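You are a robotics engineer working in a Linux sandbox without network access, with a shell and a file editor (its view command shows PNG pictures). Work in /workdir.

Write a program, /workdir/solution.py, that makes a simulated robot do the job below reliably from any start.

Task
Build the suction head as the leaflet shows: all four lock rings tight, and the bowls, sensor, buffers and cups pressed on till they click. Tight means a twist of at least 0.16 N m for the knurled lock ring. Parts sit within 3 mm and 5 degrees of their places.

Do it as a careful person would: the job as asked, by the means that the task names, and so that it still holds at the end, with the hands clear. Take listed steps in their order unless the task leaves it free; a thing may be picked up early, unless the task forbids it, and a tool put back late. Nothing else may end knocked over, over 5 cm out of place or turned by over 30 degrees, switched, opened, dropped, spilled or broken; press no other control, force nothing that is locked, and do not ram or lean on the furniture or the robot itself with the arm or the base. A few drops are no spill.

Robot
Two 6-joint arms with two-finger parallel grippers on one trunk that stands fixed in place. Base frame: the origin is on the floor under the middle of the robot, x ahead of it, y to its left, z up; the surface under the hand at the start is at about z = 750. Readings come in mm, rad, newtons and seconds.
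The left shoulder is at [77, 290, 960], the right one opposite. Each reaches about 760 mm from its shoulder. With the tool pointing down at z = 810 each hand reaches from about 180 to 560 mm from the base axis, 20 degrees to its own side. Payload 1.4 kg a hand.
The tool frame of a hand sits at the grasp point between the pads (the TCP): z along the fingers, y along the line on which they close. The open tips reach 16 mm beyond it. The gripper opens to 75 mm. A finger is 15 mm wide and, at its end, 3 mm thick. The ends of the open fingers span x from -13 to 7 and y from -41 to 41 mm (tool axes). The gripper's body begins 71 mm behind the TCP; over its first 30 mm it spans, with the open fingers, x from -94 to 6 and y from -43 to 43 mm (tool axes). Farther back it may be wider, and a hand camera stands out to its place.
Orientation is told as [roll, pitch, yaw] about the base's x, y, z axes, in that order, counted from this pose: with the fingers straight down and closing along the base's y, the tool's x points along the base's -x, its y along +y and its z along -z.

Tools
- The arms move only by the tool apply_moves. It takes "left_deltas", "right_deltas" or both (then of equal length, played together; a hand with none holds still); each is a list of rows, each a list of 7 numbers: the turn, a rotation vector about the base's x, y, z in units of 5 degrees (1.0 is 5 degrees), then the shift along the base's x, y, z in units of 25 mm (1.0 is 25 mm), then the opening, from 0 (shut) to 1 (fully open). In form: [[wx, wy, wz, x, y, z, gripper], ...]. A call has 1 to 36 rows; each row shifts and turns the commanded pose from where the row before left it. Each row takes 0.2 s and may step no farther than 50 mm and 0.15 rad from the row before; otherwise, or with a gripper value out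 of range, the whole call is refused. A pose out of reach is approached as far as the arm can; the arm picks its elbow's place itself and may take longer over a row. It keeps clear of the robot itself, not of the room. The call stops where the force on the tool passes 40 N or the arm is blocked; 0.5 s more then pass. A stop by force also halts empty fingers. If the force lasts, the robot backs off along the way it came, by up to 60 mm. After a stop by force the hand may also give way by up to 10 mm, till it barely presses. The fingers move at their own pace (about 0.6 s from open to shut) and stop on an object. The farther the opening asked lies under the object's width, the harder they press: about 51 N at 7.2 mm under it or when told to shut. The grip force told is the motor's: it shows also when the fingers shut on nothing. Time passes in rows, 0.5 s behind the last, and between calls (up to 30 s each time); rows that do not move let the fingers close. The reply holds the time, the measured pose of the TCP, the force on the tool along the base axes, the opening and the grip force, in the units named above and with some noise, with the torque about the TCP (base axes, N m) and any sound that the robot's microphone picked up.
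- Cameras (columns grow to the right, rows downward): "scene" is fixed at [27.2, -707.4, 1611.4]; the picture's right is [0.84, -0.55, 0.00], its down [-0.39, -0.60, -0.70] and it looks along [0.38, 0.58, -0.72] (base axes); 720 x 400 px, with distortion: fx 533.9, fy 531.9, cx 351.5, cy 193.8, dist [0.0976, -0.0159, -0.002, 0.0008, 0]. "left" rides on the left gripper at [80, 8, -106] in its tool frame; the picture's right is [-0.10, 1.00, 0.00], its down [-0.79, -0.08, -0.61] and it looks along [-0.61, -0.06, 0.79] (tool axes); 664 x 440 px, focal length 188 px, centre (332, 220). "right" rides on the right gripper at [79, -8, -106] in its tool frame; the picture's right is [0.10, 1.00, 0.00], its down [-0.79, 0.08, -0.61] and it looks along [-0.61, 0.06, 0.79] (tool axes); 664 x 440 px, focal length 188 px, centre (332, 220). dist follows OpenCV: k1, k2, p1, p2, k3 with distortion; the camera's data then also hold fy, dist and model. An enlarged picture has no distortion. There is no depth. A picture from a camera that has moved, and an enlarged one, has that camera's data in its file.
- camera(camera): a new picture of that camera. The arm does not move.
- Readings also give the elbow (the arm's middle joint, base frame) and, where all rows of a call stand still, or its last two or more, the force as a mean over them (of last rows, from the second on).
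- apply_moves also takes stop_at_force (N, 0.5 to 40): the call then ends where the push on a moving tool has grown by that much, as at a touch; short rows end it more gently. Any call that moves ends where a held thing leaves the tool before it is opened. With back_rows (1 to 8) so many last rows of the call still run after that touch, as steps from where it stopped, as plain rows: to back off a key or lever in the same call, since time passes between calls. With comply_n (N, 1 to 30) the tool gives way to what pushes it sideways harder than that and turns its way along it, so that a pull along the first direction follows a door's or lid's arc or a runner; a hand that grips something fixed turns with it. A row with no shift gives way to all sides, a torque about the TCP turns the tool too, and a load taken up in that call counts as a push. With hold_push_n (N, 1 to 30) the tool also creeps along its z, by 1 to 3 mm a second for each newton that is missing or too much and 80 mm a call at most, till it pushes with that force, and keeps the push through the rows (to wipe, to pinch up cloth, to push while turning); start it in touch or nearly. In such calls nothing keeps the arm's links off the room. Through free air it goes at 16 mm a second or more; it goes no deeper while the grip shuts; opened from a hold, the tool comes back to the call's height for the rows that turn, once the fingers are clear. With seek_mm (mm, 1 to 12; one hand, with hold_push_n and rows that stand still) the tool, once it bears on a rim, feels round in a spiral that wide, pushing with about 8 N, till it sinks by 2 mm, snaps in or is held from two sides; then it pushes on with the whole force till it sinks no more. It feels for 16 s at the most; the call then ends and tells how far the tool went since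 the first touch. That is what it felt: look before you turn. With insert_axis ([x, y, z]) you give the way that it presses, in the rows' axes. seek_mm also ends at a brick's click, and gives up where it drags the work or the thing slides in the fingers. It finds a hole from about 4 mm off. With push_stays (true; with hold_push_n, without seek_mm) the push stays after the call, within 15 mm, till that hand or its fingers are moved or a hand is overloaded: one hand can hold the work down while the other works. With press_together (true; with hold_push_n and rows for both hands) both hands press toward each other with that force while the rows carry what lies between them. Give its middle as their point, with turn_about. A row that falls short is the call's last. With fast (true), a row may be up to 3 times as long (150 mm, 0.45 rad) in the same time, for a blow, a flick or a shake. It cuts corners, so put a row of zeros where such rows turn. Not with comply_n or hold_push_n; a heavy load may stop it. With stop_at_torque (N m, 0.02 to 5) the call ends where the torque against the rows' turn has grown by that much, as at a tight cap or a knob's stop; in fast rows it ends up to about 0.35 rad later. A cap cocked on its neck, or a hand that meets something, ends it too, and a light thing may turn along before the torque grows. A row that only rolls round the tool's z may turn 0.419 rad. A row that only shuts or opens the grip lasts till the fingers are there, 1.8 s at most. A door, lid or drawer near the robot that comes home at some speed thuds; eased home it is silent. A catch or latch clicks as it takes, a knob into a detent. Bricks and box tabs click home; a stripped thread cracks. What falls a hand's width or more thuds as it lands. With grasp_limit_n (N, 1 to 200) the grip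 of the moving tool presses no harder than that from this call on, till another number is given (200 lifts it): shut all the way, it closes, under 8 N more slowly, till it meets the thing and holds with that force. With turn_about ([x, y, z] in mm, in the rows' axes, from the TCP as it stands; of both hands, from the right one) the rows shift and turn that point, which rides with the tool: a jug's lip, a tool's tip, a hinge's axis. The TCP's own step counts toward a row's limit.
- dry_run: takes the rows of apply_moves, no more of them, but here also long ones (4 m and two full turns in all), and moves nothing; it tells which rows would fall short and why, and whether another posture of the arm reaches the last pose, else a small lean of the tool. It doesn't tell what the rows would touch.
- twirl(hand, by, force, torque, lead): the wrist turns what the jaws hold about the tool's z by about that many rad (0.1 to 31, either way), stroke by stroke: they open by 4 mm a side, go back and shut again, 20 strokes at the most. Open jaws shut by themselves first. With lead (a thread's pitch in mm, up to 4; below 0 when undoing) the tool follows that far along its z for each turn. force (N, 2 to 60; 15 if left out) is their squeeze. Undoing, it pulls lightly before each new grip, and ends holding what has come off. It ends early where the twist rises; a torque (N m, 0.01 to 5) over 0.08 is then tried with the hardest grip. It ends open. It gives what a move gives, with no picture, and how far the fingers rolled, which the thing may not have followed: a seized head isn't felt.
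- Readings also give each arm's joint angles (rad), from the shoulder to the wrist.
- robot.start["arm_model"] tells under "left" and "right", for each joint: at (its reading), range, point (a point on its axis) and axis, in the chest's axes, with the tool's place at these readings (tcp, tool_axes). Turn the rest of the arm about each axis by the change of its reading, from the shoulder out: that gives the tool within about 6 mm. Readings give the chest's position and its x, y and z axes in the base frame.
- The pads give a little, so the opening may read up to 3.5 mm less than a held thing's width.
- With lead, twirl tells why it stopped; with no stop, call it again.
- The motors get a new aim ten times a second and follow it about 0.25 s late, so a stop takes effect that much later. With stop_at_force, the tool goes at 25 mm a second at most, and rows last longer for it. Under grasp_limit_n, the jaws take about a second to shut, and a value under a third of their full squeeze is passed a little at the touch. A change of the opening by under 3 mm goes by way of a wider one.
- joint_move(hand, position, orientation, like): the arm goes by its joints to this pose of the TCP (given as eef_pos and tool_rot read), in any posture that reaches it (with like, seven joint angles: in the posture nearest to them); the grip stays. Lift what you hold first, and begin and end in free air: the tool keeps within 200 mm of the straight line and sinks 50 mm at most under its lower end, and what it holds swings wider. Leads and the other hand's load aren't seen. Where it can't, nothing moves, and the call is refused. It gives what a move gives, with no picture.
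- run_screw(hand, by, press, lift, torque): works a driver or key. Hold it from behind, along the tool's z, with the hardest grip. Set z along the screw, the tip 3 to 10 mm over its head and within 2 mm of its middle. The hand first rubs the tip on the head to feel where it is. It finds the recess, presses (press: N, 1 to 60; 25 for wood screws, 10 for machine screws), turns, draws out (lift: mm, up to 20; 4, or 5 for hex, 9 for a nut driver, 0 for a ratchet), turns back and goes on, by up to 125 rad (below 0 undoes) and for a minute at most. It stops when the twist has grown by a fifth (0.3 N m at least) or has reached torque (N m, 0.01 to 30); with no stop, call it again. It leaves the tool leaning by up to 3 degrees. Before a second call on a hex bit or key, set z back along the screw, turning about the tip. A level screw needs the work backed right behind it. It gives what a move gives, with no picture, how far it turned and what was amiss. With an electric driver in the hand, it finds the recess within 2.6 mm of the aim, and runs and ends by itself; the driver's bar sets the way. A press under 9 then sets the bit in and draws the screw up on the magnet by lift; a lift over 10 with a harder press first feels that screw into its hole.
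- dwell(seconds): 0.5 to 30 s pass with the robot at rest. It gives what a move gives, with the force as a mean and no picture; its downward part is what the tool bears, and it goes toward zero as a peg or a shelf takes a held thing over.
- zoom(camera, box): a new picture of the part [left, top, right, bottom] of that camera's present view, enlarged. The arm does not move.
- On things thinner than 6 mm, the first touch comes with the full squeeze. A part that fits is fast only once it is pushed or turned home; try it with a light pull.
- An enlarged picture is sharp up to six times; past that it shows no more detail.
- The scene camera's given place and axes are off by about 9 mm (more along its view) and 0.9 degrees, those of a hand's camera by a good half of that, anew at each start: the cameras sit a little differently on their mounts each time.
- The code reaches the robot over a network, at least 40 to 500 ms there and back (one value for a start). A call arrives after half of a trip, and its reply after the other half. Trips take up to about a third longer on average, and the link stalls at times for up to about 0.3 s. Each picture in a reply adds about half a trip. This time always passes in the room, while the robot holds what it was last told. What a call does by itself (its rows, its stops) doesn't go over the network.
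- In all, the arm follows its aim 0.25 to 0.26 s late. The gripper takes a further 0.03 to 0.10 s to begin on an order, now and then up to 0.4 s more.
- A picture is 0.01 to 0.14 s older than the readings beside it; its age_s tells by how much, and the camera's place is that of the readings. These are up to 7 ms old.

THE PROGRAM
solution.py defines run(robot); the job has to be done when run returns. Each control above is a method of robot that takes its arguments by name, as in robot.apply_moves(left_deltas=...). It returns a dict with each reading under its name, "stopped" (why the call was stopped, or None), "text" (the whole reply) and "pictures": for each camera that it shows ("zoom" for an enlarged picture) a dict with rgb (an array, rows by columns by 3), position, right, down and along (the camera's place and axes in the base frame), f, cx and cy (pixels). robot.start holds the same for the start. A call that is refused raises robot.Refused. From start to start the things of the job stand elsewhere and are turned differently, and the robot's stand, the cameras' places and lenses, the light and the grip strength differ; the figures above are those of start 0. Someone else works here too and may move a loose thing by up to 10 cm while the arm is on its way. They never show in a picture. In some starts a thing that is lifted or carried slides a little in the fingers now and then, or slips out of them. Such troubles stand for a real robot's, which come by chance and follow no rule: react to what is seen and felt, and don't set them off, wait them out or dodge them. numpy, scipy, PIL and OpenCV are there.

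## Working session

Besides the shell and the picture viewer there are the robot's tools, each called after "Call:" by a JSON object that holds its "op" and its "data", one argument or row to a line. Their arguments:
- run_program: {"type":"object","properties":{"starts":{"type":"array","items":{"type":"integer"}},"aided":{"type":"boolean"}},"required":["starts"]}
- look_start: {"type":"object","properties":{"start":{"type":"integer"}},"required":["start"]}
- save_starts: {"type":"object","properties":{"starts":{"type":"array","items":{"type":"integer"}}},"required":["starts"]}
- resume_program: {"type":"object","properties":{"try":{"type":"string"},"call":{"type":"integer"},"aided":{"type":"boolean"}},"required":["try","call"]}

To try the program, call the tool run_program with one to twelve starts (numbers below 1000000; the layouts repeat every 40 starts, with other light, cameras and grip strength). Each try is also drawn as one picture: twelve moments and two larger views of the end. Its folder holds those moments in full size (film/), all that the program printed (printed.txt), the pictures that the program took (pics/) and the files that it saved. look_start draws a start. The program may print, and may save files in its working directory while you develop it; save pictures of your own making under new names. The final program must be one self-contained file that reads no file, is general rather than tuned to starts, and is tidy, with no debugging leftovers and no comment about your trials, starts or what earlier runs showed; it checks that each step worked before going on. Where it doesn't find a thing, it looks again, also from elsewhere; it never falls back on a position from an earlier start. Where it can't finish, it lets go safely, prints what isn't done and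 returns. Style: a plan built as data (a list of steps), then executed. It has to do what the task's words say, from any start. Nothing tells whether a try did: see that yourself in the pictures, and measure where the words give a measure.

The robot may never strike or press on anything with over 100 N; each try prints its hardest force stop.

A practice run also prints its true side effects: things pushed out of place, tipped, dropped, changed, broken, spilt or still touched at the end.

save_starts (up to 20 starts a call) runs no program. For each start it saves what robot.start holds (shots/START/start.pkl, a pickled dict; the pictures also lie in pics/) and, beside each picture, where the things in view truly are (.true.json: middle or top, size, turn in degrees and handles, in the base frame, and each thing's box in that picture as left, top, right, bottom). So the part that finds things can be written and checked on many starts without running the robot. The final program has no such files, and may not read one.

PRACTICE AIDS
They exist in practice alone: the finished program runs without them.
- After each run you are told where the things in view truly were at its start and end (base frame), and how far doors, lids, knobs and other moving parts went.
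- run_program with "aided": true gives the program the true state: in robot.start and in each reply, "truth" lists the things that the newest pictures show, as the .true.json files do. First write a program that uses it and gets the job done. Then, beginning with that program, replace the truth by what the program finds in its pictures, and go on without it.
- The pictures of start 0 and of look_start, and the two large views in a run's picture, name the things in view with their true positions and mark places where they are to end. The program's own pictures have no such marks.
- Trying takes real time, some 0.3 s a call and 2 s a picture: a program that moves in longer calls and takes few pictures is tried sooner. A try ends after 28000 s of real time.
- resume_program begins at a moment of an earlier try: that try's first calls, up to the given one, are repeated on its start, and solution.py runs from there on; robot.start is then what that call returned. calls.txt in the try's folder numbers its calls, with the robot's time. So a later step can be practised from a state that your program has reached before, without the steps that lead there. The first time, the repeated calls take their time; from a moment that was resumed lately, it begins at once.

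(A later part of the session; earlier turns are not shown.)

```bash
cd /workdir/runs; for s in 0 ; do echo "=== $s"; grep -v "land\|found\|patches\|guess\|CHECK" 020_start$s/dev.txt | cut -c1-190; done
```

```text
=== 0
fingers 0.7868852459016393 [-4.63 -5.27  0.96  0.32 -0.21 -0.05]
fingers 0.6612903225806451 [ 3.35 -8.67 -9.18  0.36 -0.22  0.13]
    view 8 False f 395 share 0.50 chi 43 [ 1.97 -0.84  0.48 -0.09 -0.3   0.04]
STEP 16 press on the sensor at (-34.0, 0.0) t 52.5
  inspect sensor 0.87 0.87 [-0.01  0.    1.  ]
pick sensor [-218.44 -147.32   18.34] [0. 0. 1.] right tilt 10 cost 0.0 direct
  confirm sensor 0.83 0.82 [-218.47 -147.3   -11.67] moved [-0.03  0.03 -0.01]
  confirm sensor 0.79 0.92 [-218.55 -147.48  -11.68] moved [-0.08 -0.19 -0.02]
  at part [ 0.24 -0.35  0.1 ]
  slipped 0.48 0.0 -1.0 0.0 
  hold 0.49 0.92 w 16.7 [-0.08 -0.22  1.06  0.02  0.17 -0.  ]
  slipped 0.74 0.0 -1.0 0.0 
  hold 0.74 0.85 w 16.7 [-0.09 -0.24  1.29 -0.58  0.3   0.  ]
  over [ 1.75 -2.39 13.93] [-0.57 -0.08]
  slipped 0.72 0.0 -1.0 0.0 
  hold 0.72 0.87 w 16.7 [-0.05 -0.22  1.22 -0.42  0.34 -0.  ]
  over [-0.08 -0.56  0.54] [0.15 0.04]
  lower [-34.19  -0.09  -4.45] [4.3, 1.5, 5.5] False
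  lower [-33.99  -0.13  -5.65] [2.1, 0.8, 5.7] False
  pushed 10 [-34.87  -0.01 -11.49] [-0.02  0.3   0.04] False [-0.8, -0.3, 10.7] [-0.01, 0.02, -0.01] 
  eased [-34.03   0.1   -9.52] [3.3, 1.3, 2.8]
  pushed 17 [-35.61  -0.04 -17.48] [0.05 0.25 0.05] True [1.3, 1.5, 15.9] [0.0, 0.03, -0.02] 
  eased [-34.35   0.08 -14.1 ] [8.4, 2.4, 3.6]
  height sensor 0.81 0.92 [-33.97  -0.03 -13.63]
STEP 17 press on the buffer at (-34.0, 46.0) t 102.9
pick buffer [-110.11  168.82   28.  ] [0. 0. 1.] right tilt 10 cost 0.0 direct
  confirm buffer 0.88 0.99 [-109.72  168.98    0.04] moved [0.4  0.16 0.04]
  confirm buffer 0.87 0.94 [-110.22  169.53    0.05] moved [-0.5   0.55  0.01]
  at part [2.04 2.27 0.26]
  slipped 0.77 0.0 -1.5 0.0 
  hold 0.77 0.65 w 16.6 [-0.13 -0.24  1.12  0.21  0.47 -0.  ]
  slipped 0.72 0.0 -1.5 0.0 
  hold 0.72 0.57 w 16.6 [-0.03 -0.09  0.54  0.76  0.1   0.  ]
  over [ 1.03 -3.08  9.29] [0.8  0.44]
  slipped 0.72 0.0 -1.5 0.0 
  hold 0.7 0.62 w 16.6 [-0.07 -0.15  0.78  0.44  0.37 -0.  ]
  over [ 0.48 -0.1   1.19] [-0.52  0.06]
  lower [-34.1   45.97  -6.48] [3.9, 1.6, 3.8] False
  lower [-33.96  45.85 -10.41] [5.5, 2.4, 6.1] False
  pushed 10 [-34.76  45.96 -13.58] [-0.19  0.81  0.1 ] False [3.3, 0.1, 10.7] [-0.06, 0.13, -0.01] 
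  eased [-34.28  45.86 -11.81] [2.9, 1.2, 1.0]
  pushed 17 [-35.81  45.7  -19.48] [-0.01  0.49  0.06] True [-2.5, -0.7, 15.2] [-0.1, 0.1, -0.03] 
  eased [-34.27  45.8  -16.25] [0.6, 0.7, 1.2]
  height buffer 0.86 0.94 [-33.99  46.   -14.08]
STEP 18 press on the buffer at (-34.0, -46.0) t 141.8
pick buffer [-145.25 -276.95   28.  ] [0. 0. 1.] right tilt 10 cost 0.0 direct
  confirm buffer 0.9 0.98 [-145.5  -277.05   -0.03] moved [-0.25 -0.1  -0.03]
  confirm buffer 0.86 0.92 [-145.56 -276.85   -0.05] moved [-0.06  0.2  -0.02]
  at part [-1.15 -0.69 -1.28]
  slipped 0.77 0.0 0.0 0.0 
  hold 0.8 0.99 w 16.5 [-0.19 -0.08  0.26 -0.5   0.73 -0.  ]
  slipped 0.75 0.0 0.0 0.0 
  hold 0.76 0.94 w 16.5 [-0.16 -0.07  0.19 -0.42  0.63 -0.  ]
  over [-2.06  0.73 11.1 ] [ 0.29 -0.25]
  slipped 0.74 0.0 0.0 0.0 
  hold 0.75 0.96 w 16.5 [-0.11 -0.06  0.23 -0.42  0.51  0.  ]
  over [ 1.05  0.13 -1.44] [ 0.   -0.33]
  slipped 0.73 0.0 0.0 0.0 
  hold 0.74 0.94 w 16.5 [-0.1  -0.06  0.21 -0.39  0.47 -0.  ]
  over [-0.36 -0.51 -1.93] [ 0.25 -0.07]
  lower [-33.57 -45.75  -5.76] [1.3, 1.1, 5.2] False
  pushed 10 [-34.29 -45.58 -12.14] [0.07 0.14 0.02] False [-2.9, -0.8, 9.8] [0.04, -0.02, 0.0] 
  eased [-33.43 -45.88 -10.58] [2.0, 1.0, 2.7]
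  pushed 17 [-34.83 -45.58 -17.71] [-0.06  0.41  0.03] True [2.1, 0.1, 16.5] [0.0, 0.08, 0.02] 
  eased [-33.79 -45.93 -15.2 ] [3.5, 1.2, 2.5]
  height buffer 0.85 0.95 [-33.98 -46.02 -13.88]
STEP 19 press on the cup at (38.0, 95.0) t 186.8
pick cup [ -83.12 -158.91   18.  ] [0. 0. 1.] right tilt 40 cost 0.7 direct
  confirm cup 0.85 0.88 [ -82.67 -158.72    0.12] moved [0.45 0.19 0.12]
  confirm cup 0.79 0.6 [ -82.84 -158.7     0.06] moved [-0.16  0.01 -0.06]
  at part [-2.35 -1.08 -0.09]
  slipped 0.78 0.0 0.0 0.0 
  hold 0.79 0.72 w 39.0 [-0.27 -0.04  0.06  0.79  0.98  0.  ]
  slipped 0.77 0.0 0.5 0.0 
  hold 0.79 0.71 w 39.0 [-0.25 -0.04  0.09  0.76  0.98 -0.  ]
  over [-0.85 -1.6  13.33] [-0.02 -0.08]
  slipped 0.76 0.0 0.5 0.0 
  hold 0.76 0.71 w 39.0 [-0.24 -0.04  0.1   0.74  0.9   0.  ]
  over [0.34 0.23 2.6 ] [0.02 0.21]
  lower [38.96 95.74 51.7 ] [2.1, 0.4, 3.6] False
  lower [39.05 96.19 48.71] [3.2, 1.3, 5.7] False
  pushed 10 [36.26 94.92 42.9 ] [-0.45  1.    0.12] False [2.1, 0.8, 8.8] [0.02, 0.03, -0.06] 
  eased [38.44 95.48 45.92] [-5.6, -2.7, -0.2]
  pushed 17 [38.67 95.96 41.84] [ 0.03 -0.05  0.14] True [-1.2, -0.7, 4.3] [-0.04, 0.03, -0.01] stopped in row 12 (right hand): the arm was blocked; the commanded pose is now the measured on
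  eased [38.67 95.97 42.07] [-1.0, -1.5, 1.3]
  height cup 0.7 0.85 [37.97 95.04 42.67]
STEP 20 press on the cup at (38.0, -95.0) t 220.2
pick cup [-171.23 -204.14   18.  ] [0. 0. 1.] right tilt 20 cost 0.2 direct
  confirm cup 0.87 0.83 [-171.54 -204.1    -0.04] moved [-0.31  0.04 -0.04]
  confirm cup 0.87 0.75 [-171.17 -203.77    0.03] moved [0.37 0.33 0.07]
  at part [-4.11  0.67 -2.34]
  confirm cup 0.88 0.76 [-171.4  -203.96   -0.01] moved [-0.23 -0.19 -0.04]
  at part [-1.98  0.15 -2.13]
  slipped 0.85 0.0 -0.5 0.0 
  hold 0.86 0.94 w 37.9 [-0.04 -0.12  0.96 -1.4   0.05  0.  ]
  slipped 0.74 0.0 -0.5 0.0 
  hold 0.74 0.95 w 37.9 [-0.05 -0.13  0.98 -1.42  0.1   0.  ]
  over [-5.25 -0.68 14.9 ] [0.06 0.27]
  slipped 0.71 0.0 -0.5 0.0 
  hold 0.72 0.92 w 37.9 [-0.04 -0.13  1.01 -1.47  0.05 -0.  ]
  over [-0.91  0.41 -0.58] [ 0.09 -0.04]
  slipped 0.71 0.0 -0.5 0.0 
  hold 0.73 0.92 w 37.9 [-0.04 -0.13  1.   -1.48  0.05 -0.  ]
  over [ 0.04 -0.24  3.41] [-0.08  0.09]
  lower [ 38.82 -94.87  51.89] [6.6, 1.0, 2.7] False
  lower [ 38.69 -94.82  50.64] [-0.3, -0.6, 2.2] False
  pushed 10 [ 37.37 -94.53  40.45] [0.16 0.91 0.06] True [2.8, 0.7, 11.8] [-0.02, 0.05, -0.04] 
  eased [ 37.92 -95.27  42.01] [-7.9, -1.1, -0.5]
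  height cup 0.8 0.93 [ 38.01 -95.02  43.58]
STEP 21 press on the cup at (-38.0, 95.0) t 269.3
  inspect cup 0.8 0.82 [-0.01  0.    1.  ]
pick cup [-104.87  -46.87   18.01] [0. 0. 1.] right tilt 20 cost 0.2 direct
  confirm cup 0.77 0.89 [-104.86  -46.72    0.03] moved [0.02 0.15 0.01]
  confirm cup 0.76 0.87 [-104.94  -46.86    0.  ] moved [-0.09 -0.13 -0.02]
  at part [ 5.44 -0.35 -2.56]
  confirm cup 0.73 0.83 [-105.02  -46.76   -0.  ] moved [-0.07  0.1  -0.01]
  at part [-1.12  0.15 -1.61]
  slipped 0.77 0.0 1.0 0.0 
  hold 0.77 0.93 w 38.4 [ 0.07  0.03 -0.11 -1.21 -0.26  0.  ]
  slipped 0.81 0.0 0.5 0.0 
  hold 0.76 0.83 w 38.4 [ 0.06  0.03 -0.19  0.05 -0.05 -0.  ]
  over [-0.25 -1.13 15.68] [0.67 0.55]
  slipped 0.78 0.0 0.5 0.0 
  hold 0.77 0.84 w 38.4 [ 0.05  0.03 -0.2   0.04 -0.06  0.  ]
  over [-0.46 -0.22 -4.27] [0.31 0.21]
  lower [-37.49  95.55  47.72] [5.7, 2.1, 6.1] False
  lower [-37.74  95.42  47.2 ] [0.5, 0.0, 3.2] False
  pushed 10 [-39.23  95.18  40.11] [0.06 0.43 0.12] True [1.1, 1.3, 10.7] [-0.05, 0.01, -0.02] 
  eased [-38.15  95.42  41.39] [-6.1, -3.0, 0.2]
  height cup 0.8 0.86 [-38.    95.01  43.42]
STEP 22 press on the cup at (-38.0, -95.0) t 315.1
  inspect cup 0.85 0.86 [-0.02 -0.01  1.  ]
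pick cup [  46.51 -393.55   18.05] [0. 0. 1.] right tilt 30 cost 0.4 direct
  confirm cup 0.86 0.83 [  46.43 -393.44    0.02] moved [-0.08  0.11 -0.03]
  confirm cup 0.88 0.78 [  45.46 -393.57   -0.19] moved [-0.97 -0.14 -0.22]
  at part [ 5.75 -1.14  2.13]
  confirm cup 0.87 0.74 [  45.25 -393.12   -0.3 ] moved [-0.21  0.45 -0.11]
  at part [ 2.95 -0.22 -0.04]
  slipped 0.84 0.0 0.5 0.0 
  hold 0.84 0.93 w 38.0 [-0.03 -0.03  0.06 -1.55 -0.27 -0.  ]
  slipped 0.70 0.0 0.5 0.0 
  hold 0.66 0.79 w 38.0 [-0.05 -0.02  0.   -0.02 -0.12  0.  ]
  over [-3.85 -2.02  3.4 ] [2.23 0.47]
  slipped 0.69 0.0 1.0 0.0 
  hold 0.64 0.82 w 38.0 [-0.03 -0.02 -0.   -0.01 -0.1   0.  ]
  over [-0.42 -0.63 -1.22] [-0.08  0.01]
  lower [-38.34 -95.3   50.  ] [0.2, -1.1, 4.6] False
  lower [-37.81 -95.27  48.96] [1.8, -0.3, 6.1] False
  pushed 10 [-40.01 -95.09  40.76] [0.02 1.55 0.07] True [-2.7, 0.2, 12.0] [-0.03, 0.01, 0.02] 
  eased [-38.3  -95.2   42.81] [0.0, 0.2, 5.1]
  height cup 0.74 0.86 [-38.   -94.99  43.89]
```

View /workdir/runs/020_start0/film.png

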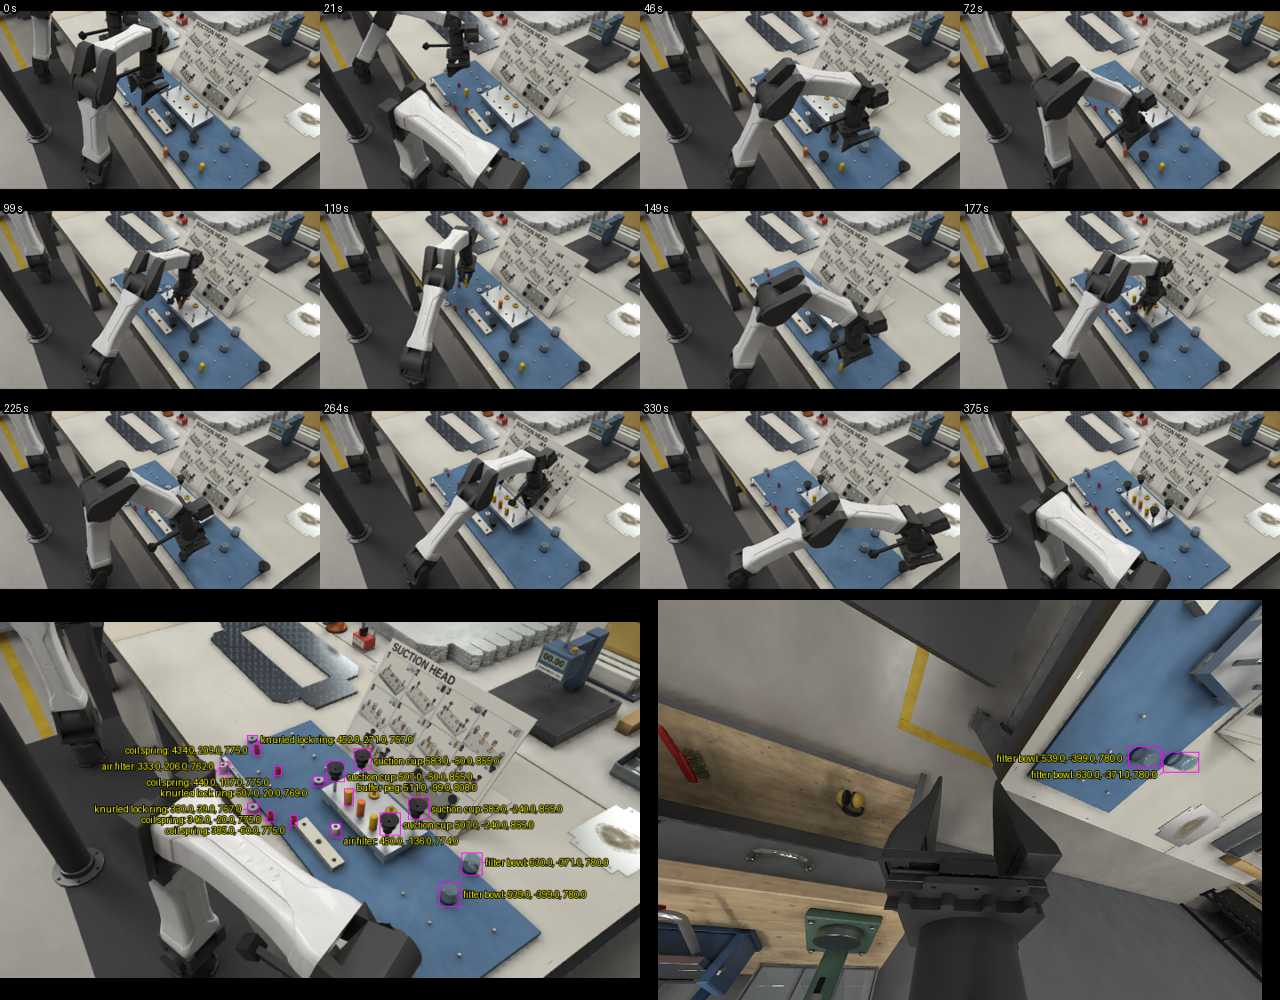

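```bash
cd /workdir/runs && for s in 3 7 8 5 1; do echo "=== $s"; grep "STEP\|TROUBLE\|NOT IN\|SLID\|SHORT\|^press\|^pick\|pushed\|height" 020_start$s/dev.txt | cut -c1-170; done
```

```text
=== 3
STEP 16 press on the sensor at (-34.0, 0.0) t 49.4
pick sensor [-38.84 204.12  30.  ] [0. 0. 1.] right tilt 10 cost 0.0 direct
  pushed 10 [-34.16  -0.9  -10.17] [-0.08  0.27  0.01] False [-0.6, 0.5, 11.5] [-0.02, 0.07, 0.02] 
  pushed 17 [-34.73  -0.72 -15.95] [-0.17  0.55 -0.05] True [0.8, -0.4, 15.6] [0.0, 0.16, -0.04] 
  height sensor 0.8 0.88 [-34.     0.08 -13.56]
STEP 17 press on the buffer at (-34.0, 46.0) t 99.7
pick buffer [-86.03 118.04  28.  ] [0. 0. 1.] right tilt 30 cost 0.7 direct
  pushed 10 [-35.36  45.47 -11.69] [0.   0.39 0.03] False [-0.1, 0.8, 11.3] [-0.02, 0.03, -0.03] 
  pushed 17 [-38.19  44.85 -16.97] [-0.17  0.95  0.13] True [2.2, 0.5, 15.9] [-0.01, -0.02, 0.01] 
  height buffer 0.83 0.89 [-33.99  46.01 -13.88]
STEP 18 press on the buffer at (-34.0, -46.0) t 134.6
pick buffer [-198.57  -20.31   27.89] [0. 0. 1.] right tilt 10 cost 0.1 direct
  pushed 10 [-33.93 -46.5  -11.54] [-0.07  0.16 -0.08] False [1.2, 0.1, 10.3] [-0.03, 0.05, -0.03] 
  pushed 17 [-34.47 -46.64 -16.53] [-0.08  0.5   0.06] True [-0.1, -0.2, 15.0] [0.05, -0.01, 0.0] 
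  height buffer 0.83 0.9 [-33.99 -45.99 -13.78]
STEP 19 press on the cup at (38.0, 95.0) t 178.4
pick cup [-108.26 -139.74   18.  ] [0. 0. 1.] right tilt 20 cost 0.2 direct
  pushed 10 [37.67 94.61 45.55] [-0.16  0.36  0.02] False [1.1, -0.2, 10.3] [0.02, 0.09, 0.0] 
  pushed 17 [35.81 93.64 39.58] [-0.39  0.8   0.01] True [0.1, -0.1, 15.1] [0.06, -0.1, 0.01] 
  height cup 0.81 0.92 [38.01 94.99 43.36]
STEP 20 press on the cup at (38.0, -95.0) t 218.2
pick cup [ -43.04 -208.83   18.  ] [0. 0. 1.] right tilt 10 cost 0.0 direct
  pushed 10 [ 37.31 -94.62  44.35] [-0.08 -0.94 -0.  ] False [1.1, 0.0, 10.4] [0.1, 0.02, 0.05] 
  pushed 17 [ 37.12 -94.91  40.26] [-0.01  0.46 -0.02] True [0.6, 0.1, 16.6] [-0.01, -0.01, -0.01] 
  height cup 0.78 0.87 [ 38.   -94.95  43.09]
STEP 21 press on the cup at (-38.0, 95.0) t 256.8
pick cup [  34.35 -369.09   18.  ] [0. 0. 1.] right tilt 10 cost 0.1 direct
  slipped 0.79 0.0 -9.0 0.0 SLID
  NOT IN 0
  NOT IN 0
  NOT IN 1.8
  pushed 10 [-41.22  93.11  45.61] [-0.26  0.17 -0.07] True [-0.2, -0.7, 10.5] [0.01, 0.07, 0.03] 
  height cup 0.8 0.73 [-38.11  95.16  43.53]
STEP 22 press on the cup at (-38.0, -95.0) t 338.4
press on the cup at (-38.0, -95.0): no free way for the arm
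TROUBLE 255
press on the cup at (-38.0, -95.0): no free way for the arm
TROUBLE 261
press on the cup at (-38.0, -95.0): no free way for the arm
TROUBLE 268
press on the cup at (-38.0, -95.0): no free way for the arm
TROUBLE 275
press on the cup at (-38.0, -95.0): no free way for the arm
TROUBLE 282
press on the cup at (-38.0, -95.0): no free way for the arm
TROUBLE 289
=== 7
STEP 16 press on the sensor at (-34.0, 0.0) t 72.6
pick sensor [-102.13 -230.81    9.17] [ 0.71 -0.7   0.01] right tilt 100 cost 6.3 [  -0.   -1.    0.  -18. -229.    9.]
pick sensor [-102.37 -230.73    8.97] [ 0.71 -0.7   0.01] right tilt 100 cost 6.6 [  -0.   -1.    0.  -18. -229.    9.]
pick sensor [-102.23 -230.7     9.26] [ 0.71 -0.7   0.01] right tilt 100 cost 6.4 [  -0.   -1.    0.  -18. -229.    9.]
press on the sensor at (-34.0, 0.0): the sensor is not seen at one place
TROUBLE 69
pick sensor [-102.32 -230.72    9.19] [ 0.71 -0.7   0.01] right tilt 100 cost 9.5 [  -0.   -1.    0.  -18. -229.    9.]
pick sensor [-102.25 -230.51    9.2 ] [ 0.71 -0.7   0.01] right tilt 100 cost 9.4 [  -0.   -1.    0.  -18. -229.    9.]
pick sensor [-102.66 -230.74    9.03] [ 0.71 -0.7   0.  ] right tilt 100 cost 9.3 [  -0.   -1.    0.  -18. -229.    9.]
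press on the sensor at (-34.0, 0.0): the sensor is not seen at one place
TROUBLE 109
pick sensor [-102.42 -230.6     9.07] [ 0.71 -0.7   0.  ] right tilt 100 cost 12.4 [  -0.   -1.    0.  -18. -229.    9.]
pick sensor [-102.4  -230.59    9.16] [ 0.71 -0.7   0.  ] right tilt 100 cost 12.4 [  -0.   -1.    0.  -18. -229.    9.]
pick sensor [-102.28 -230.6     9.16] [ 0.71 -0.7   0.01] right tilt 100 cost 12.4 [  -0.   -1.    0.  -18. -229.    9.]
press on the sensor at (-34.0, 0.0): the sensor is not seen at one place
TROUBLE 149
pick sensor [-102.62 -230.6     9.  ] [ 0.71 -0.7   0.  ] right tilt 100 cost 15.3 [  -0.   -1.    0.  -18. -229.    9.]
pick sensor [-102.45 -230.5     9.07] [ 0.71 -0.7   0.  ] right tilt 100 cost 15.3 [  -0.   -1.    0.  -18. -229.    9.]
pick sensor [-102.43 -230.61    9.07] [ 0.71 -0.7   0.  ] right tilt 100 cost 15.3 [  -0.   -1.    0.  -18. -229.    9.]
press on the sensor at (-34.0, 0.0): the sensor is not seen at one place
TROUBLE 189
pick sensor [-102.67 -230.67    8.93] [ 0.71 -0.7   0.  ] right tilt 100 cost 18.3 [  -0.   -1.    0.  -18. -229.    9.]
pick sensor [-102.5  -230.58    8.92] [ 0.71 -0.7   0.  ] right tilt 100 cost 18.3 [  -0.   -1.    0.  -18. -229.    9.]
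pick sensor [-102.58 -230.66    8.77] [ 0.71 -0.7   0.  ] right tilt 100 cost 18.3 [  -0.   -1.    0.  -18. -229.    9.]
press on the sensor at (-34.0, 0.0): the sensor is not seen at one place
TROUBLE 229
pick sensor [-102.48 -230.66    9.05] [ 0.71 -0.7   0.  ] right tilt 100 cost 21.2 [  -0.   -1.    0.  -18. -229.    9.]
pick sensor [-102.59 -230.57    8.99] [ 0.71 -0.7   0.  ] right tilt 100 cost 21.2 [  -0.   -1.    0.  -18. -229.    9.]
pick sensor [-102.5  -230.68    9.07] [ 0.71 -0.7   0.  ] right tilt 100 cost 21.3 [  -0.   -1.    0.  -18. -229.    9.]
press on the sensor at (-34.0, 0.0): the sensor is not seen at one place
TROUBLE 269
=== 8
STEP 16 press on the sensor at (-34.0, 0.0) t 46.7
pick sensor [-132.83 -244.71   30.35] [0. 0. 1.] right tilt 10 cost 0.0 direct
  pushed 10 [-34.2   -0.22 -10.7 ] [ 0.   -0.    0.03] False [0.8, 1.4, 12.0] [0.01, 0.04, 0.01] 
  pushed 17 [-34.64  -0.53 -15.92] [-0.18  0.32  0.02] True [-0.5, -0.9, 16.5] [-0.02, 0.08, 0.0] 
  height sensor 0.77 0.89 [-33.95  -0.05 -14.13]
STEP 17 press on the buffer at (-34.0, 46.0) t 98.2
pick buffer [ -28.03 -234.6    28.  ] [0. 0. 1.] right tilt 10 cost 0.1 direct
  pushed 10 [-34.47  45.98 -11.23] [-0.2   0.48  0.05] False [-1.9, -0.6, 10.4] [0.01, -0.06, -0.02] 
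  pushed 17 [-35.11  45.82 -16.26] [-0.28  0.52  0.02] True [-0.3, 0.1, 16.0] [0.08, -0.07, -0.01] 
  height buffer 0.83 0.96 [-34.    46.02 -13.79]
STEP 18 press on the buffer at (-34.0, -46.0) t 138.3
pick buffer [-194.45  252.2    27.91] [0. 0. 1.] right tilt 20 cost 0.7 direct
  pushed 10 [-34.35 -46.32 -11.37] [-0.18  0.44  0.07] False [-2.4, -0.5, 9.9] [0.03, -0.09, -0.04] 
  pushed 17 [-36.24 -46.82 -16.48] [-0.25  0.6   0.04] True [2.3, -0.1, 15.6] [0.04, -0.02, 0.04] 
  height buffer 0.85 0.92 [-33.99 -45.99 -13.84]
STEP 19 press on the cup at (38.0, 95.0) t 199.5
pick cup [ -22.15 -164.91   18.  ] [0. 0. 1.] right tilt 20 cost 0.4 direct
  pushed 10 [37.19 94.27 44.97] [-0.47  0.65  0.01] False [-0.6, -0.4, 10.6] [-0.04, 0.01, -0.02] 
  pushed 17 [36.06 93.36 39.59] [-0.48  0.66  0.05] True [2.0, 2.2, 17.7] [0.01, 0.0, 0.0] 
  height cup 0.81 0.93 [38.02 94.98 43.24]
STEP 20 press on the cup at (38.0, -95.0) t 235.0
pick cup [   8.15 -299.93   18.  ] [0. 0. 1.] right tilt 10 cost 0.0 direct
  pushed 10 [ 37.81 -95.03  45.97] [0.02 0.22 0.04] False [-1.3, -0.4, 10.0] [0.02, 0.03, -0.01] 
  pushed 17 [ 37.21 -95.16  40.56] [-0.07  0.58 -0.05] True [1.6, 0.6, 17.0] [0.05, 0.02, -0.02] 
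  height cup 0.75 0.93 [ 38.   -94.98  43.46]
STEP 21 press on the cup at (-38.0, 95.0) t 271.4
pick cup [  88.86 -288.68   18.37] [0. 0. 1.] right tilt 10 cost 0.2 direct
  pushed 10 [-38.59  94.9   45.35] [-0.17  0.37  0.1 ] False [1.6, 0.3, 11.4] [-0.03, 0.03, 0.05] 
  pushed 17 [-38.9   94.32  40.46] [-0.38  0.36  0.04] True [-3.9, -3.1, 15.3] [0.08, -0.11, 0.01] 
  height cup 0.79 0.86 [-38.01  95.02  43.47]
STEP 22 press on the cup at (-38.0, -95.0) t 319.9
pick cup [-195.29 -321.8    18.41] [0. 0. 1.] right tilt 10 cost 0.0 direct
press on the cup at (-38.0, -95.0): the cup is not between the fingers
TROUBLE 259
press on the cup at (-38.0, -95.0): the cup is gone from its place
TROUBLE 269
pick cup [-155.93 -358.19   18.  ] [0. 0. 1.] right tilt 10 cost 0.0 direct
  pushed 10 [-38.28 -95.04  46.29] [-0.14  0.2  -0.01] False [-0.3, -1.3, 11.0] [0.05, 0.02, 0.01] 
  pushed 17 [-38.66 -94.95  41.17] [-0.13  0.48 -0.03] True [-1.2, -0.1, 15.2] [0.03, -0.15, -0.01] 
  height cup 0.77 0.88 [-37.99 -95.    43.47]
=== 5
STEP 16 press on the sensor at (-34.0, 0.0) t 46.1
pick sensor [-141.88 -129.69   30.  ] [0. 0. 1.] right tilt 10 cost 0.0 direct
  pushed 10 [-34.16  -0.72 -10.64] [-0.08  0.08  0.01] False [-0.4, 0.3, 12.2] [0.05, -0.02, -0.01] 
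  pushed 17 [-34.53  -1.12 -15.97] [-0.04 -0.06 -0.05] True [-0.9, -1.8, 15.8] [0.14, -0.2, 0.02] 
  height sensor 0.82 0.87 [-33.98  -0.01 -13.73]
STEP 17 press on the buffer at (-34.0, 46.0) t 90.4
pick buffer [-181.05  103.09   28.  ] [0. 0. 1.] right tilt 10 cost 0.2 direct
  pushed 10 [-34.29  45.43 -10.53] [-0.07  0.08 -0.02] False [-2.1, -2.8, 10.9] [-0.01, -0.03, -0.02] 
  pushed 17 [-34.42  44.81 -16.04] [-0.32  0.12  0.02] True [-2.7, -3.2, 16.8] [0.07, -0.12, -0.01] 
  height buffer 0.85 0.97 [-34.01  46.01 -13.77]
STEP 18 press on the buffer at (-34.0, -46.0) t 122.7
pick buffer [ -9.91 234.87  28.  ] [0. 0. 1.] left tilt 10 cost 0.5 direct
  pushed 10 [-34.54 -45.62 -11.92] [0.11 0.05 0.07] False [0.7, -1.4, 11.6] [0.1, 0.03, 0.01] 
  pushed 17 [-35.71 -44.75 -17.24] [0.21 0.3  0.04] True [3.4, -3.1, 16.9] [0.09, 0.02, -0.05] 
  height buffer 0.84 0.93 [-33.99 -45.98 -13.91]
STEP 19 press on the cup at (38.0, 95.0) t 169.7
pick cup [  71.25 -341.05   18.  ] [0. 0. 1.] right tilt 30 cost 0.8 direct
  pushed 10 [37.62 94.42 45.19] [-0.42  0.41  0.05] False [-1.8, -2.5, 9.9] [0.02, -0.09, 0.01] 
  pushed 17 [36.13 92.38 38.72] [-0.86  0.71  0.05] True [0.1, -0.4, 16.1] [0.06, -0.1, 0.0] 
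  height cup 0.84 0.94 [37.99 95.01 43.44]
STEP 20 press on the cup at (38.0, -95.0) t 225.6
pick cup [-195.15  -74.17   18.13] [0. 0. 1.] right tilt 10 cost 0.6 direct
pick cup [-195.05  -74.11   18.11] [0. 0. 1.] right tilt 10 cost 0.6 direct
pick cup [-195.15  -74.22   18.25] [0. 0. 1.] right tilt 10 cost 0.6 direct
press on the cup at (38.0, -95.0): the cup is not seen at one place
TROUBLE 206
pick cup [  76.27 -414.98    6.27] [0. 0. 1.] right tilt 10 cost 0.0 direct
  pushed 10 [ 38.4  -95.67  45.57] [-0.15  0.04 -0.03] False [0.4, 0.1, 11.2] [0.03, -0.01, 0.0] 
  pushed 17 [ 38.32 -95.66  40.83] [-0.29  0.51 -0.01] True [1.2, 0.8, 17.3] [0.01, -0.01, -0.03] 
  height cup 0.76 0.79 [ 38.14 -95.18  43.16]
STEP 21 press on the cup at (-38.0, 95.0) t 390.6
pick cup [-193.55 -254.95   18.23] [0. 0. 1.] right tilt -20 cost 1.5 direct
  pushed 10 [-39.18  94.81  44.31] [-0.12  0.91  0.03] False [-1.1, -1.1, 10.4] [0.0, -0.07, 0.02] 
  pushed 17 [-40.98  94.68  39.28] [-0.27  1.17  0.08] True [0.6, 1.3, 16.6] [-0.03, -0.1, 0.01] 
  height cup 0.81 1.0 [-38.    95.02  43.13]
STEP 22 press on the cup at (-38.0, -95.0) t 437.6
pick cup [-195.19  -74.31   18.12] [0. 0. 1.] right tilt 10 cost 0.6 direct
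pick cup [-194.96  -74.09   18.07] [0. 0. 1.] right tilt 10 cost 0.6 direct
pick cup [-195.27  -74.11   18.25] [0. 0. 1.] right tilt 10 cost 0.6 direct
press on the cup at (-38.0, -95.0): the cup is not seen at one place
TROUBLE 327
pick cup [-195.08  -74.07   18.09] [0. 0. 1.] right tilt -10 cost 1.2 direct
  pushed 10 [-38.71 -94.25  46.18] [ 0.22  0.49 -0.1 ] False [-1.4, -1.9, 10.5] [-0.04, -0.06, 0.04] 
  pushed 17 [-39.35 -93.92  41.38] [ 0.29  0.58 -0.02] True [1.0, 2.3, 16.7] [-0.11, -0.04, 0.05] 
  height cup 0.83 1.0 [-38.07 -95.01  45.55]
=== 1
STEP 16 press on the sensor at (-34.0, 0.0) t 44.7
pick sensor [-224.34  -52.56   18.09] [0. 0. 1.] right tilt 10 cost 0.0 direct
  pushed 10 [-34.41  -0.65  -9.69] [-0.15  0.05 -0.02] False [-1.1, -0.5, 11.2] [0.0, -0.01, 0.01] 
  pushed 17 [-34.52  -1.27 -14.83] [-0.29  0.14 -0.06] True [0.4, 0.8, 17.9] [0.1, -0.05, -0.01] 
  height sensor 0.79 0.64 [-34.    -0.01 -15.75]
STEP 17 press on the buffer at (-34.0, 46.0) t 103.9
pick buffer [-112.18   -5.83   28.  ] [0. 0. 1.] right tilt 10 cost 0.1 direct
  pushed 10 [-34.25  45.2  -10.37] [-0.12  0.01 -0.03] False [-4.2, -2.1, 10.2] [0.06, -0.14, 0.03] 
  pushed 17 [-34.74  44.82 -14.74] [-0.36  0.31  0.04] True [0.5, 1.6, 16.5] [0.06, -0.15, -0.02] 
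  height buffer 0.84 0.97 [-33.99  45.99 -13.81]
STEP 18 press on the buffer at (-34.0, -46.0) t 136.5
pick buffer [ -98.86 -111.76   28.  ] [0. 0. 1.] right tilt 10 cost 0.0 direct
  pushed 10 [-34.96 -46.82  -9.05] [-0.12  0.07 -0.08] False [0.8, 1.1, 11.1] [0.02, 0.0, 0.0] 
  pushed 17 [-35.24 -47.46 -13.62] [-0.28  0.24 -0.01] True [0.7, 1.4, 17.7] [0.04, -0.21, 0.01] 
  height buffer 0.84 0.95 [-33.98 -46.03 -13.78]
STEP 19 press on the cup at (38.0, 95.0) t 175.1
pick cup [   0.98 -161.02   18.  ] [0. 0. 1.] right tilt 30 cost 0.7 direct
  pushed 10 [37.38 93.66 45.98] [-0.66  0.52  0.08] False [-4.9, -1.6, 8.5] [0.1, -0.13, -0.07] 
  pushed 17 [35.98 91.88 40.23] [-0.83  0.44  0.06] True [-0.3, 0.4, 16.3] [0.11, -0.16, -0.07] 
  height cup 0.82 0.91 [37.98 95.02 43.32]
STEP 20 press on the cup at (38.0, -95.0) t 212.3
pick cup [-162.94 -104.89   18.  ] [0. 0. 1.] right tilt 20 cost 0.3 direct
  pushed 10 [ 37.85 -95.37  46.03] [-0.14  0.37 -0.02] False [-2.3, 0.6, 11.0] [-0.05, 0.0, -0.03] 
  pushed 17 [ 37.3  -95.71  40.79] [-0.3   0.73  0.01] True [-0.6, 1.0, 14.6] [0.0, -0.14, 0.0] 
  height cup 0.78 0.94 [ 37.99 -94.98  43.21]
STEP 21 press on the cup at (-38.0, 95.0) t 251.5
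pick cup [  51.04 -324.98   18.  ] [0. 0. 1.] right tilt 20 cost 0.2 direct
  pushed 10 [-37.68  94.14  46.07] [-0.16  0.    0.09] False [2.9, 1.8, 11.9] [0.0, -0.03, -0.02] 
  pushed 17 [-38.17  93.31  41.47] [-0.63  0.3  -0.11] True [1.2, 1.6, 17.6] [0.04, -0.08, -0.01] 
  height cup 0.83 0.82 [-38.    95.    43.37]
STEP 22 press on the cup at (-38.0, -95.0) t 286.9
pick cup [-190.71 -332.96   18.58] [0. 0. 1.] right tilt 10 cost 0.0 direct
  pushed 10 [-38.47 -95.73  47.97] [-0.06  0.16  0.04] False [-1.3, 0.5, 12.0] [-0.08, -0.02, -0.01] 
  pushed 17 [-38.95 -95.95  43.36] [-0.15  0.42  0.04] True [-0.8, 0.2, 15.8] [-0.01, -0.1, 0.01] 
  height cup 0.76 0.91 [-37.99 -95.02  43.67]
```

```bash
cd /workdir/runs && sed -n '/STEP 21/,$p' 020_start3/dev.txt | cut -c1-170 | head -70; echo; sed -n '/STEP 16/,/TROUBLE/p' 020_start7/dev.txt | cut -c1-170; echo;  sed -n '/STEP 20/,/STEP 21/p' 020_start5/dev.txt | cut -c1-170 | head -30; cat ../dev/fits.py
```

```text
STEP 21 press on the cup at (-38.0, 95.0) t 256.8
pick cup [  34.35 -369.09   18.  ] [0. 0. 1.] right tilt 10 cost 0.1 direct
  confirm cup 0.84 0.85 [  34.88 -368.74    0.04] moved [0.53 0.35 0.04]
  land [-0.55  1.41 -1.02]
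  land [-0.26  1.3  -1.82]
  confirm cup 0.84 0.8 [  33.82 -369.58   -0.05] moved [-1.06 -0.84 -0.09]
  at part [-0.55 -2.5   1.1 ]
  land [ 1.13 -0.09  3.53]
  confirm cup 0.86 0.86 [  33.47 -369.57   -0.09] moved [-0.34  0.01 -0.05]
  at part [ 0.53 -0.77 -1.21]
  slipped 0.79 0.0 -9.0 0.0 SLID
  hold 0.7 0.93 w 38.1 [-0.1  -0.3   1.31 -1.86  0.98 -0.  ]
  slipped 0.73 0.0 -1.5 0.0 
  hold 0.68 0.61 w 38.1 [-0.22 -0.21  0.86 -0.03  0.41 -0.  ]
  over [-0.52 -1.8  12.27] [2.12 0.66]
  land [-0.5  -2.    0.89]
  land [ 0.17 -1.2   0.96]
  land [ 2.31 -0.72  1.33]
  land [-0.19 -1.37  0.96]
  slipped 0.73 0.0 -1.0 0.0 
  hold 0.7 0.64 w 38.1 [-0.21 -0.18  0.7   0.17  0.39 -0.  ]
  over [ 0.01 -1.6   0.74] [0.33 0.13]
  land [-2.29 -1.54 -0.55]
  land [-0.27 -0.68  0.81]
  slipped 0.72 0.0 -1.0 0.0 
  hold 0.66 0.67 w 38.1 [-0.19 -0.28  1.22 -0.43  0.21 -0.  ]
  over [-0.17 -0.66  1.33] [-0.7  -0.22]
  lower [-37.73  94.62  59.51] [2.3, 1.3, 11.5] False
  NOT IN 0
  slipped 0.71 0.0 -1.0 0.0 
  hold 0.69 0.64 w 38.1 [-0.27 -0.2   0.75  0.16  0.46 -0.  ]
  over [-1.5  -1.6   2.17] [-0.26  0.33]
  land [-0.61  0.19  0.75]
  slipped 0.72 0.0 -1.5 0.0 
  hold 0.68 0.68 w 38.1 [-0.09 -0.19  0.86  0.05  0.32  0.  ]
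  over [-0.66  0.24  0.87] [0.35 0.06]
  lower [-38.5   95.01  59.15] [3.8, 2.0, 11.7] False
  NOT IN 0
  slipped 0.73 0.0 -0.5 0.0 
  hold 0.71 0.69 w 38.1 [-0.14 -0.22  0.96 -0.06  0.43  0.  ]
  over [-4.37 -2.38  1.62] [0.01 0.05]
  land [1.18 0.06 0.98]
  land [1.23 0.36 0.98]
  land [2.44 1.39 1.07]
  land [-0.68 -0.55  1.12]
  slipped 0.72 0.0 -1.0 0.0 
  hold 0.69 0.62 w 38.1 [-0.22 -0.18  0.68  0.22  0.27  0.  ]
  over [-0.75 -0.74  0.76] [0.47 0.21]
  land [-0.9  -0.3   0.65]
  land [-2.44 -0.65  0.36]
  land [1.18 0.37 0.61]
  land [0.11 0.49 0.42]
  slipped 0.74 0.0 -1.5 0.0 
  hold 0.71 0.64 w 38.1 [-0.3  -0.2   0.75  0.21  0.66  0.  ]
  over [0.11 0.35 0.55] [-0.27  0.1 ]
  lower [-36.44  96.22  58.64] [3.3, 1.7, 12.8] False
  NOT IN 1.8
  slipped 0.73 0.0 -1.0 0.0 
  hold 0.7 0.62 w 38.1 [-0.24 -0.25  1.02 -0.11  0.57  0.  ]
  over [1.31 1.43 2.21] [-0.37  0.01]
  land [0.89 0.75 0.76]
  land [-2.05 -0.53 -2.49]
  land [-1.93 -0.63 -2.5 ]
  land [-1.82 -0.54 -2.9 ]
  slipped 0.76 0.0 -1.5 0.0 
  hold 0.73 0.71 w 38.1 [-0.12 -0.25  1.08 -0.35  0.67 -0.  ]
  over [-1.84 -0.34 -2.8 ] [-0.07  0.17]
  land [1.63 1.42 1.06]
  land [-0.19  0.45 -0.11]
  slipped 0.75 0.0 -1.0 0.0 

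STEP 16 press on the sensor at (-34.0, 0.0) t 72.6
  inspect sensor 0.1 0.86 [ 0.72 -0.7   0.  ]
pick sensor [-102.13 -230.81    9.17] [ 0.71 -0.7   0.01] right tilt 100 cost 6.3 [  -0.   -1.    0.  -18. -229.    9.]
  confirm sensor 0.27 0.87 [-123.57 -209.6     8.91] moved [-0.13  0.09 -0.02]
  inspect sensor 0.1 0.87 [ 0.71 -0.7   0.02]
pick sensor [-102.37 -230.73    8.97] [ 0.71 -0.7   0.01] right tilt 100 cost 6.6 [  -0.   -1.    0.  -18. -229.    9.]
  confirm sensor 0.25 0.77 [-123.77 -209.57    8.76] moved [-0.12  0.01 -0.01]
  inspect sensor 0.1 0.86 [ 0.72 -0.69  0.02]
pick sensor [-102.23 -230.7     9.26] [ 0.71 -0.7   0.01] right tilt 100 cost 6.4 [  -0.   -1.    0.  -18. -229.    9.]
  confirm sensor 0.31 1.0 [-123.71 -209.61    9.03] moved [-0.17 -0.03 -0.02]
press on the sensor at (-34.0, 0.0): the sensor is not seen at one place
TROUBLE 69

STEP 20 press on the cup at (38.0, -95.0) t 225.6
  inspect cup 0.73 0.73 [ 0. -0.  1.]
pick cup [-195.15  -74.17   18.13] [0. 0. 1.] right tilt 10 cost 0.6 direct
  confirm cup 0.02 0.0 [-195.15  -74.17    0.13] moved [0. 0. 0.]
  inspect cup 0.75 0.76 [ 0. -0.  1.]
pick cup [-195.05  -74.11   18.11] [0. 0. 1.] right tilt 10 cost 0.6 direct
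  confirm cup 0.06 0.0 [-195.05  -74.11    0.11] moved [0. 0. 0.]
  inspect cup 0.76 0.76 [ 0.   -0.01  1.  ]
pick cup [-195.15  -74.22   18.25] [0. 0. 1.] right tilt 10 cost 0.6 direct
  confirm cup 0.1 0.0 [-195.15  -74.22    0.25] moved [0. 0. 0.]
press on the cup at (38.0, -95.0): the cup is not seen at one place
TROUBLE 206
  patches 84 
  patches 24 [(-48, -122, 0.29), (-72, 45, 0.25), (-72, 69, 0.24), (-72, -50, 0.23), (-72, 21, 0.22), (-144, -2, 0.22), (-216, -98, 0.21), (-216, -74, 0.21), (-192, -98, 
  guess ring [-66.34  45.77  44.45] [ 1.   -0.06  0.06] 0.49 3
  guess filter [ -52.86 -113.04   45.54] [-0.01 -0.93 -0.37] 0.45 2
  guess ring [-64.11  22.83  44.52] [-1.    0.02 -0.08] 0.44 3
  guess ring [ -49.82 -118.27   46.82] [-0.01 -0.92 -0.4 ] 0.41 2
  guess ring [-70.31 -51.32  39.64] [0.97 0.17 0.18] 0.4 3
  guess filter [-118.52  -62.79   10.05] [-1.   -0.05  0.  ] 0.34 3
  guess ring [-207.93  -91.49   11.78] [ 1.   -0.05  0.02] 0.34 3
  guess filter [-118.68  -66.58   10.72] [ 1.   -0.01  0.07] 0.34 3
  guess bowl [-145.92  -57.94   16.65] [ 1.   -0.01 -0.01] 0.33 3
  guess bowl [-113.81  -56.92   16.64] [-0.01  1.    0.01] 0.32 3
  guess bowl [ -45.75 -118.58   50.6 ] [ 0.99  0.08 -0.14] 0.3 2
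  found ring [-66.34  45.77  44.45] [ 1.   -0.06  0.06] False
  found filter [ -52.86 -113.04   45.54] [-0.01 -0.93 -0.37] False
  inspect cup 0.81 0.81 [-0.01  0.01  1.  ]
pick cup [  76.27 -414.98    6.27] [0. 0. 1.] right tilt 10 cost 0.0 direct
  confirm cup 0.77 0.88 [  76.09 -415.06  -11.75] moved [-0.18 -0.07 -0.02]
"""fits.py run pattern [first] [count]: tile fit pictures"""
import sys,glob,cv2,numpy as np,re
F=[f for d in sys.argv[1].split(',') for f in sorted(glob.glob(f'/workdir/runs/{d}/fits/*.jpg')) if re.search(sys.argv[2],f.split('/')[-1])]
a=int(sys.argv[3]) if len(sys.argv)>3 else 0;n=int(sys.argv[4]) if len(sys.argv)>4 else 6
print(len(F));I=[cv2.imread(f) for f in F[a:][:n]];c=2 if n<=4 else 3 if n<=9 else 4
while len(I)%c: I.append(I[0]*0)
im=np.vstack([np.hstack(I[i:i+c]) for i in range(0,len(I),c)]);k=min(1,1500/im.shape[1])
cv2.imwrite('/workdir/tmp/a.png',cv2.resize(im,None,fx=k,fy=k,interpolation=cv2.INTER_AREA))
```

```bash
cd /workdir/dev && ls ../runs/020_start7/fits | head -4; ls ../runs/020_start5/fits | grep cup | sed -n 8,16p;  ls ../runs/020_start3/fits | grep cup | sed -n 14,22p; python - <<'E'
import cv2,glob,numpy as np
F=sorted(glob.glob('/workdir/runs/020_start7/fits/*'))[:3]+[f for f in sorted(glob.glob('/workdir/runs/020_start5/fits/*cup*')) if 'inspect' in f or 'confirm' in f][2:]
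g=[f for f in F[3:] if int(f.split('/')[-1][:4])>165][:3]
h=[f for f in sorted(glob.glob('/workdir/runs/020_start3/fits/*cup*')) if int(f.split('/')[-1][:4])>190][:5][2:]
print(g,h)
I=[cv2.imread(f) for f in F[:3]+g+h]
im=np.vstack([np.hstack(I[i:i+3]) for i in range(0,9,3)]);cv2.imwrite('/workdir/tmp/a.png',cv2.resize(im,None,fx=.8,fy=.8,interpolation=cv2.INTER_AREA))
E
```

```text
0045_inspect_sensor.jpg
0048_inspect_sensor.jpg
0051_confirm_sensor.jpg
0054_inspect_sensor.jpg
0173_height_cup.jpg
0176_inspect_cup.jpg
0180_inspect_cup.jpg
0184_confirm_cup.jpg
0187_inspect_cup.jpg
0191_inspect_cup.jpg
0195_confirm_cup.jpg
0198_inspect_cup.jpg
0202_inspect_cup.jpg
0199_confirm_cup.jpg
0203_confirm_cup.jpg
0207_hold_cup.jpg
0210_hold_cup.jpg
0215_hold_cup.jpg
0218_hold_cup.jpg
0221_hold_cup.jpg
0223_hold_cup.jpg
0226_hold_cup.jpg
['/workdir/runs/020_start5/fits/0176_inspect_cup.jpg', '/workdir/runs/020_start5/fits/0180_inspect_cup.jpg', '/workdir/runs/020_start5/fits/0184_confirm_cup.jpg'] ['/workdir/runs/020_start3/fits/0199_confirm_cup.jpg', '/workdir/runs/020_start3/fits/0203_confirm_cup.jpg', '/workdir/runs/020_start3/fits/0207_hold_cup.jpg']
```

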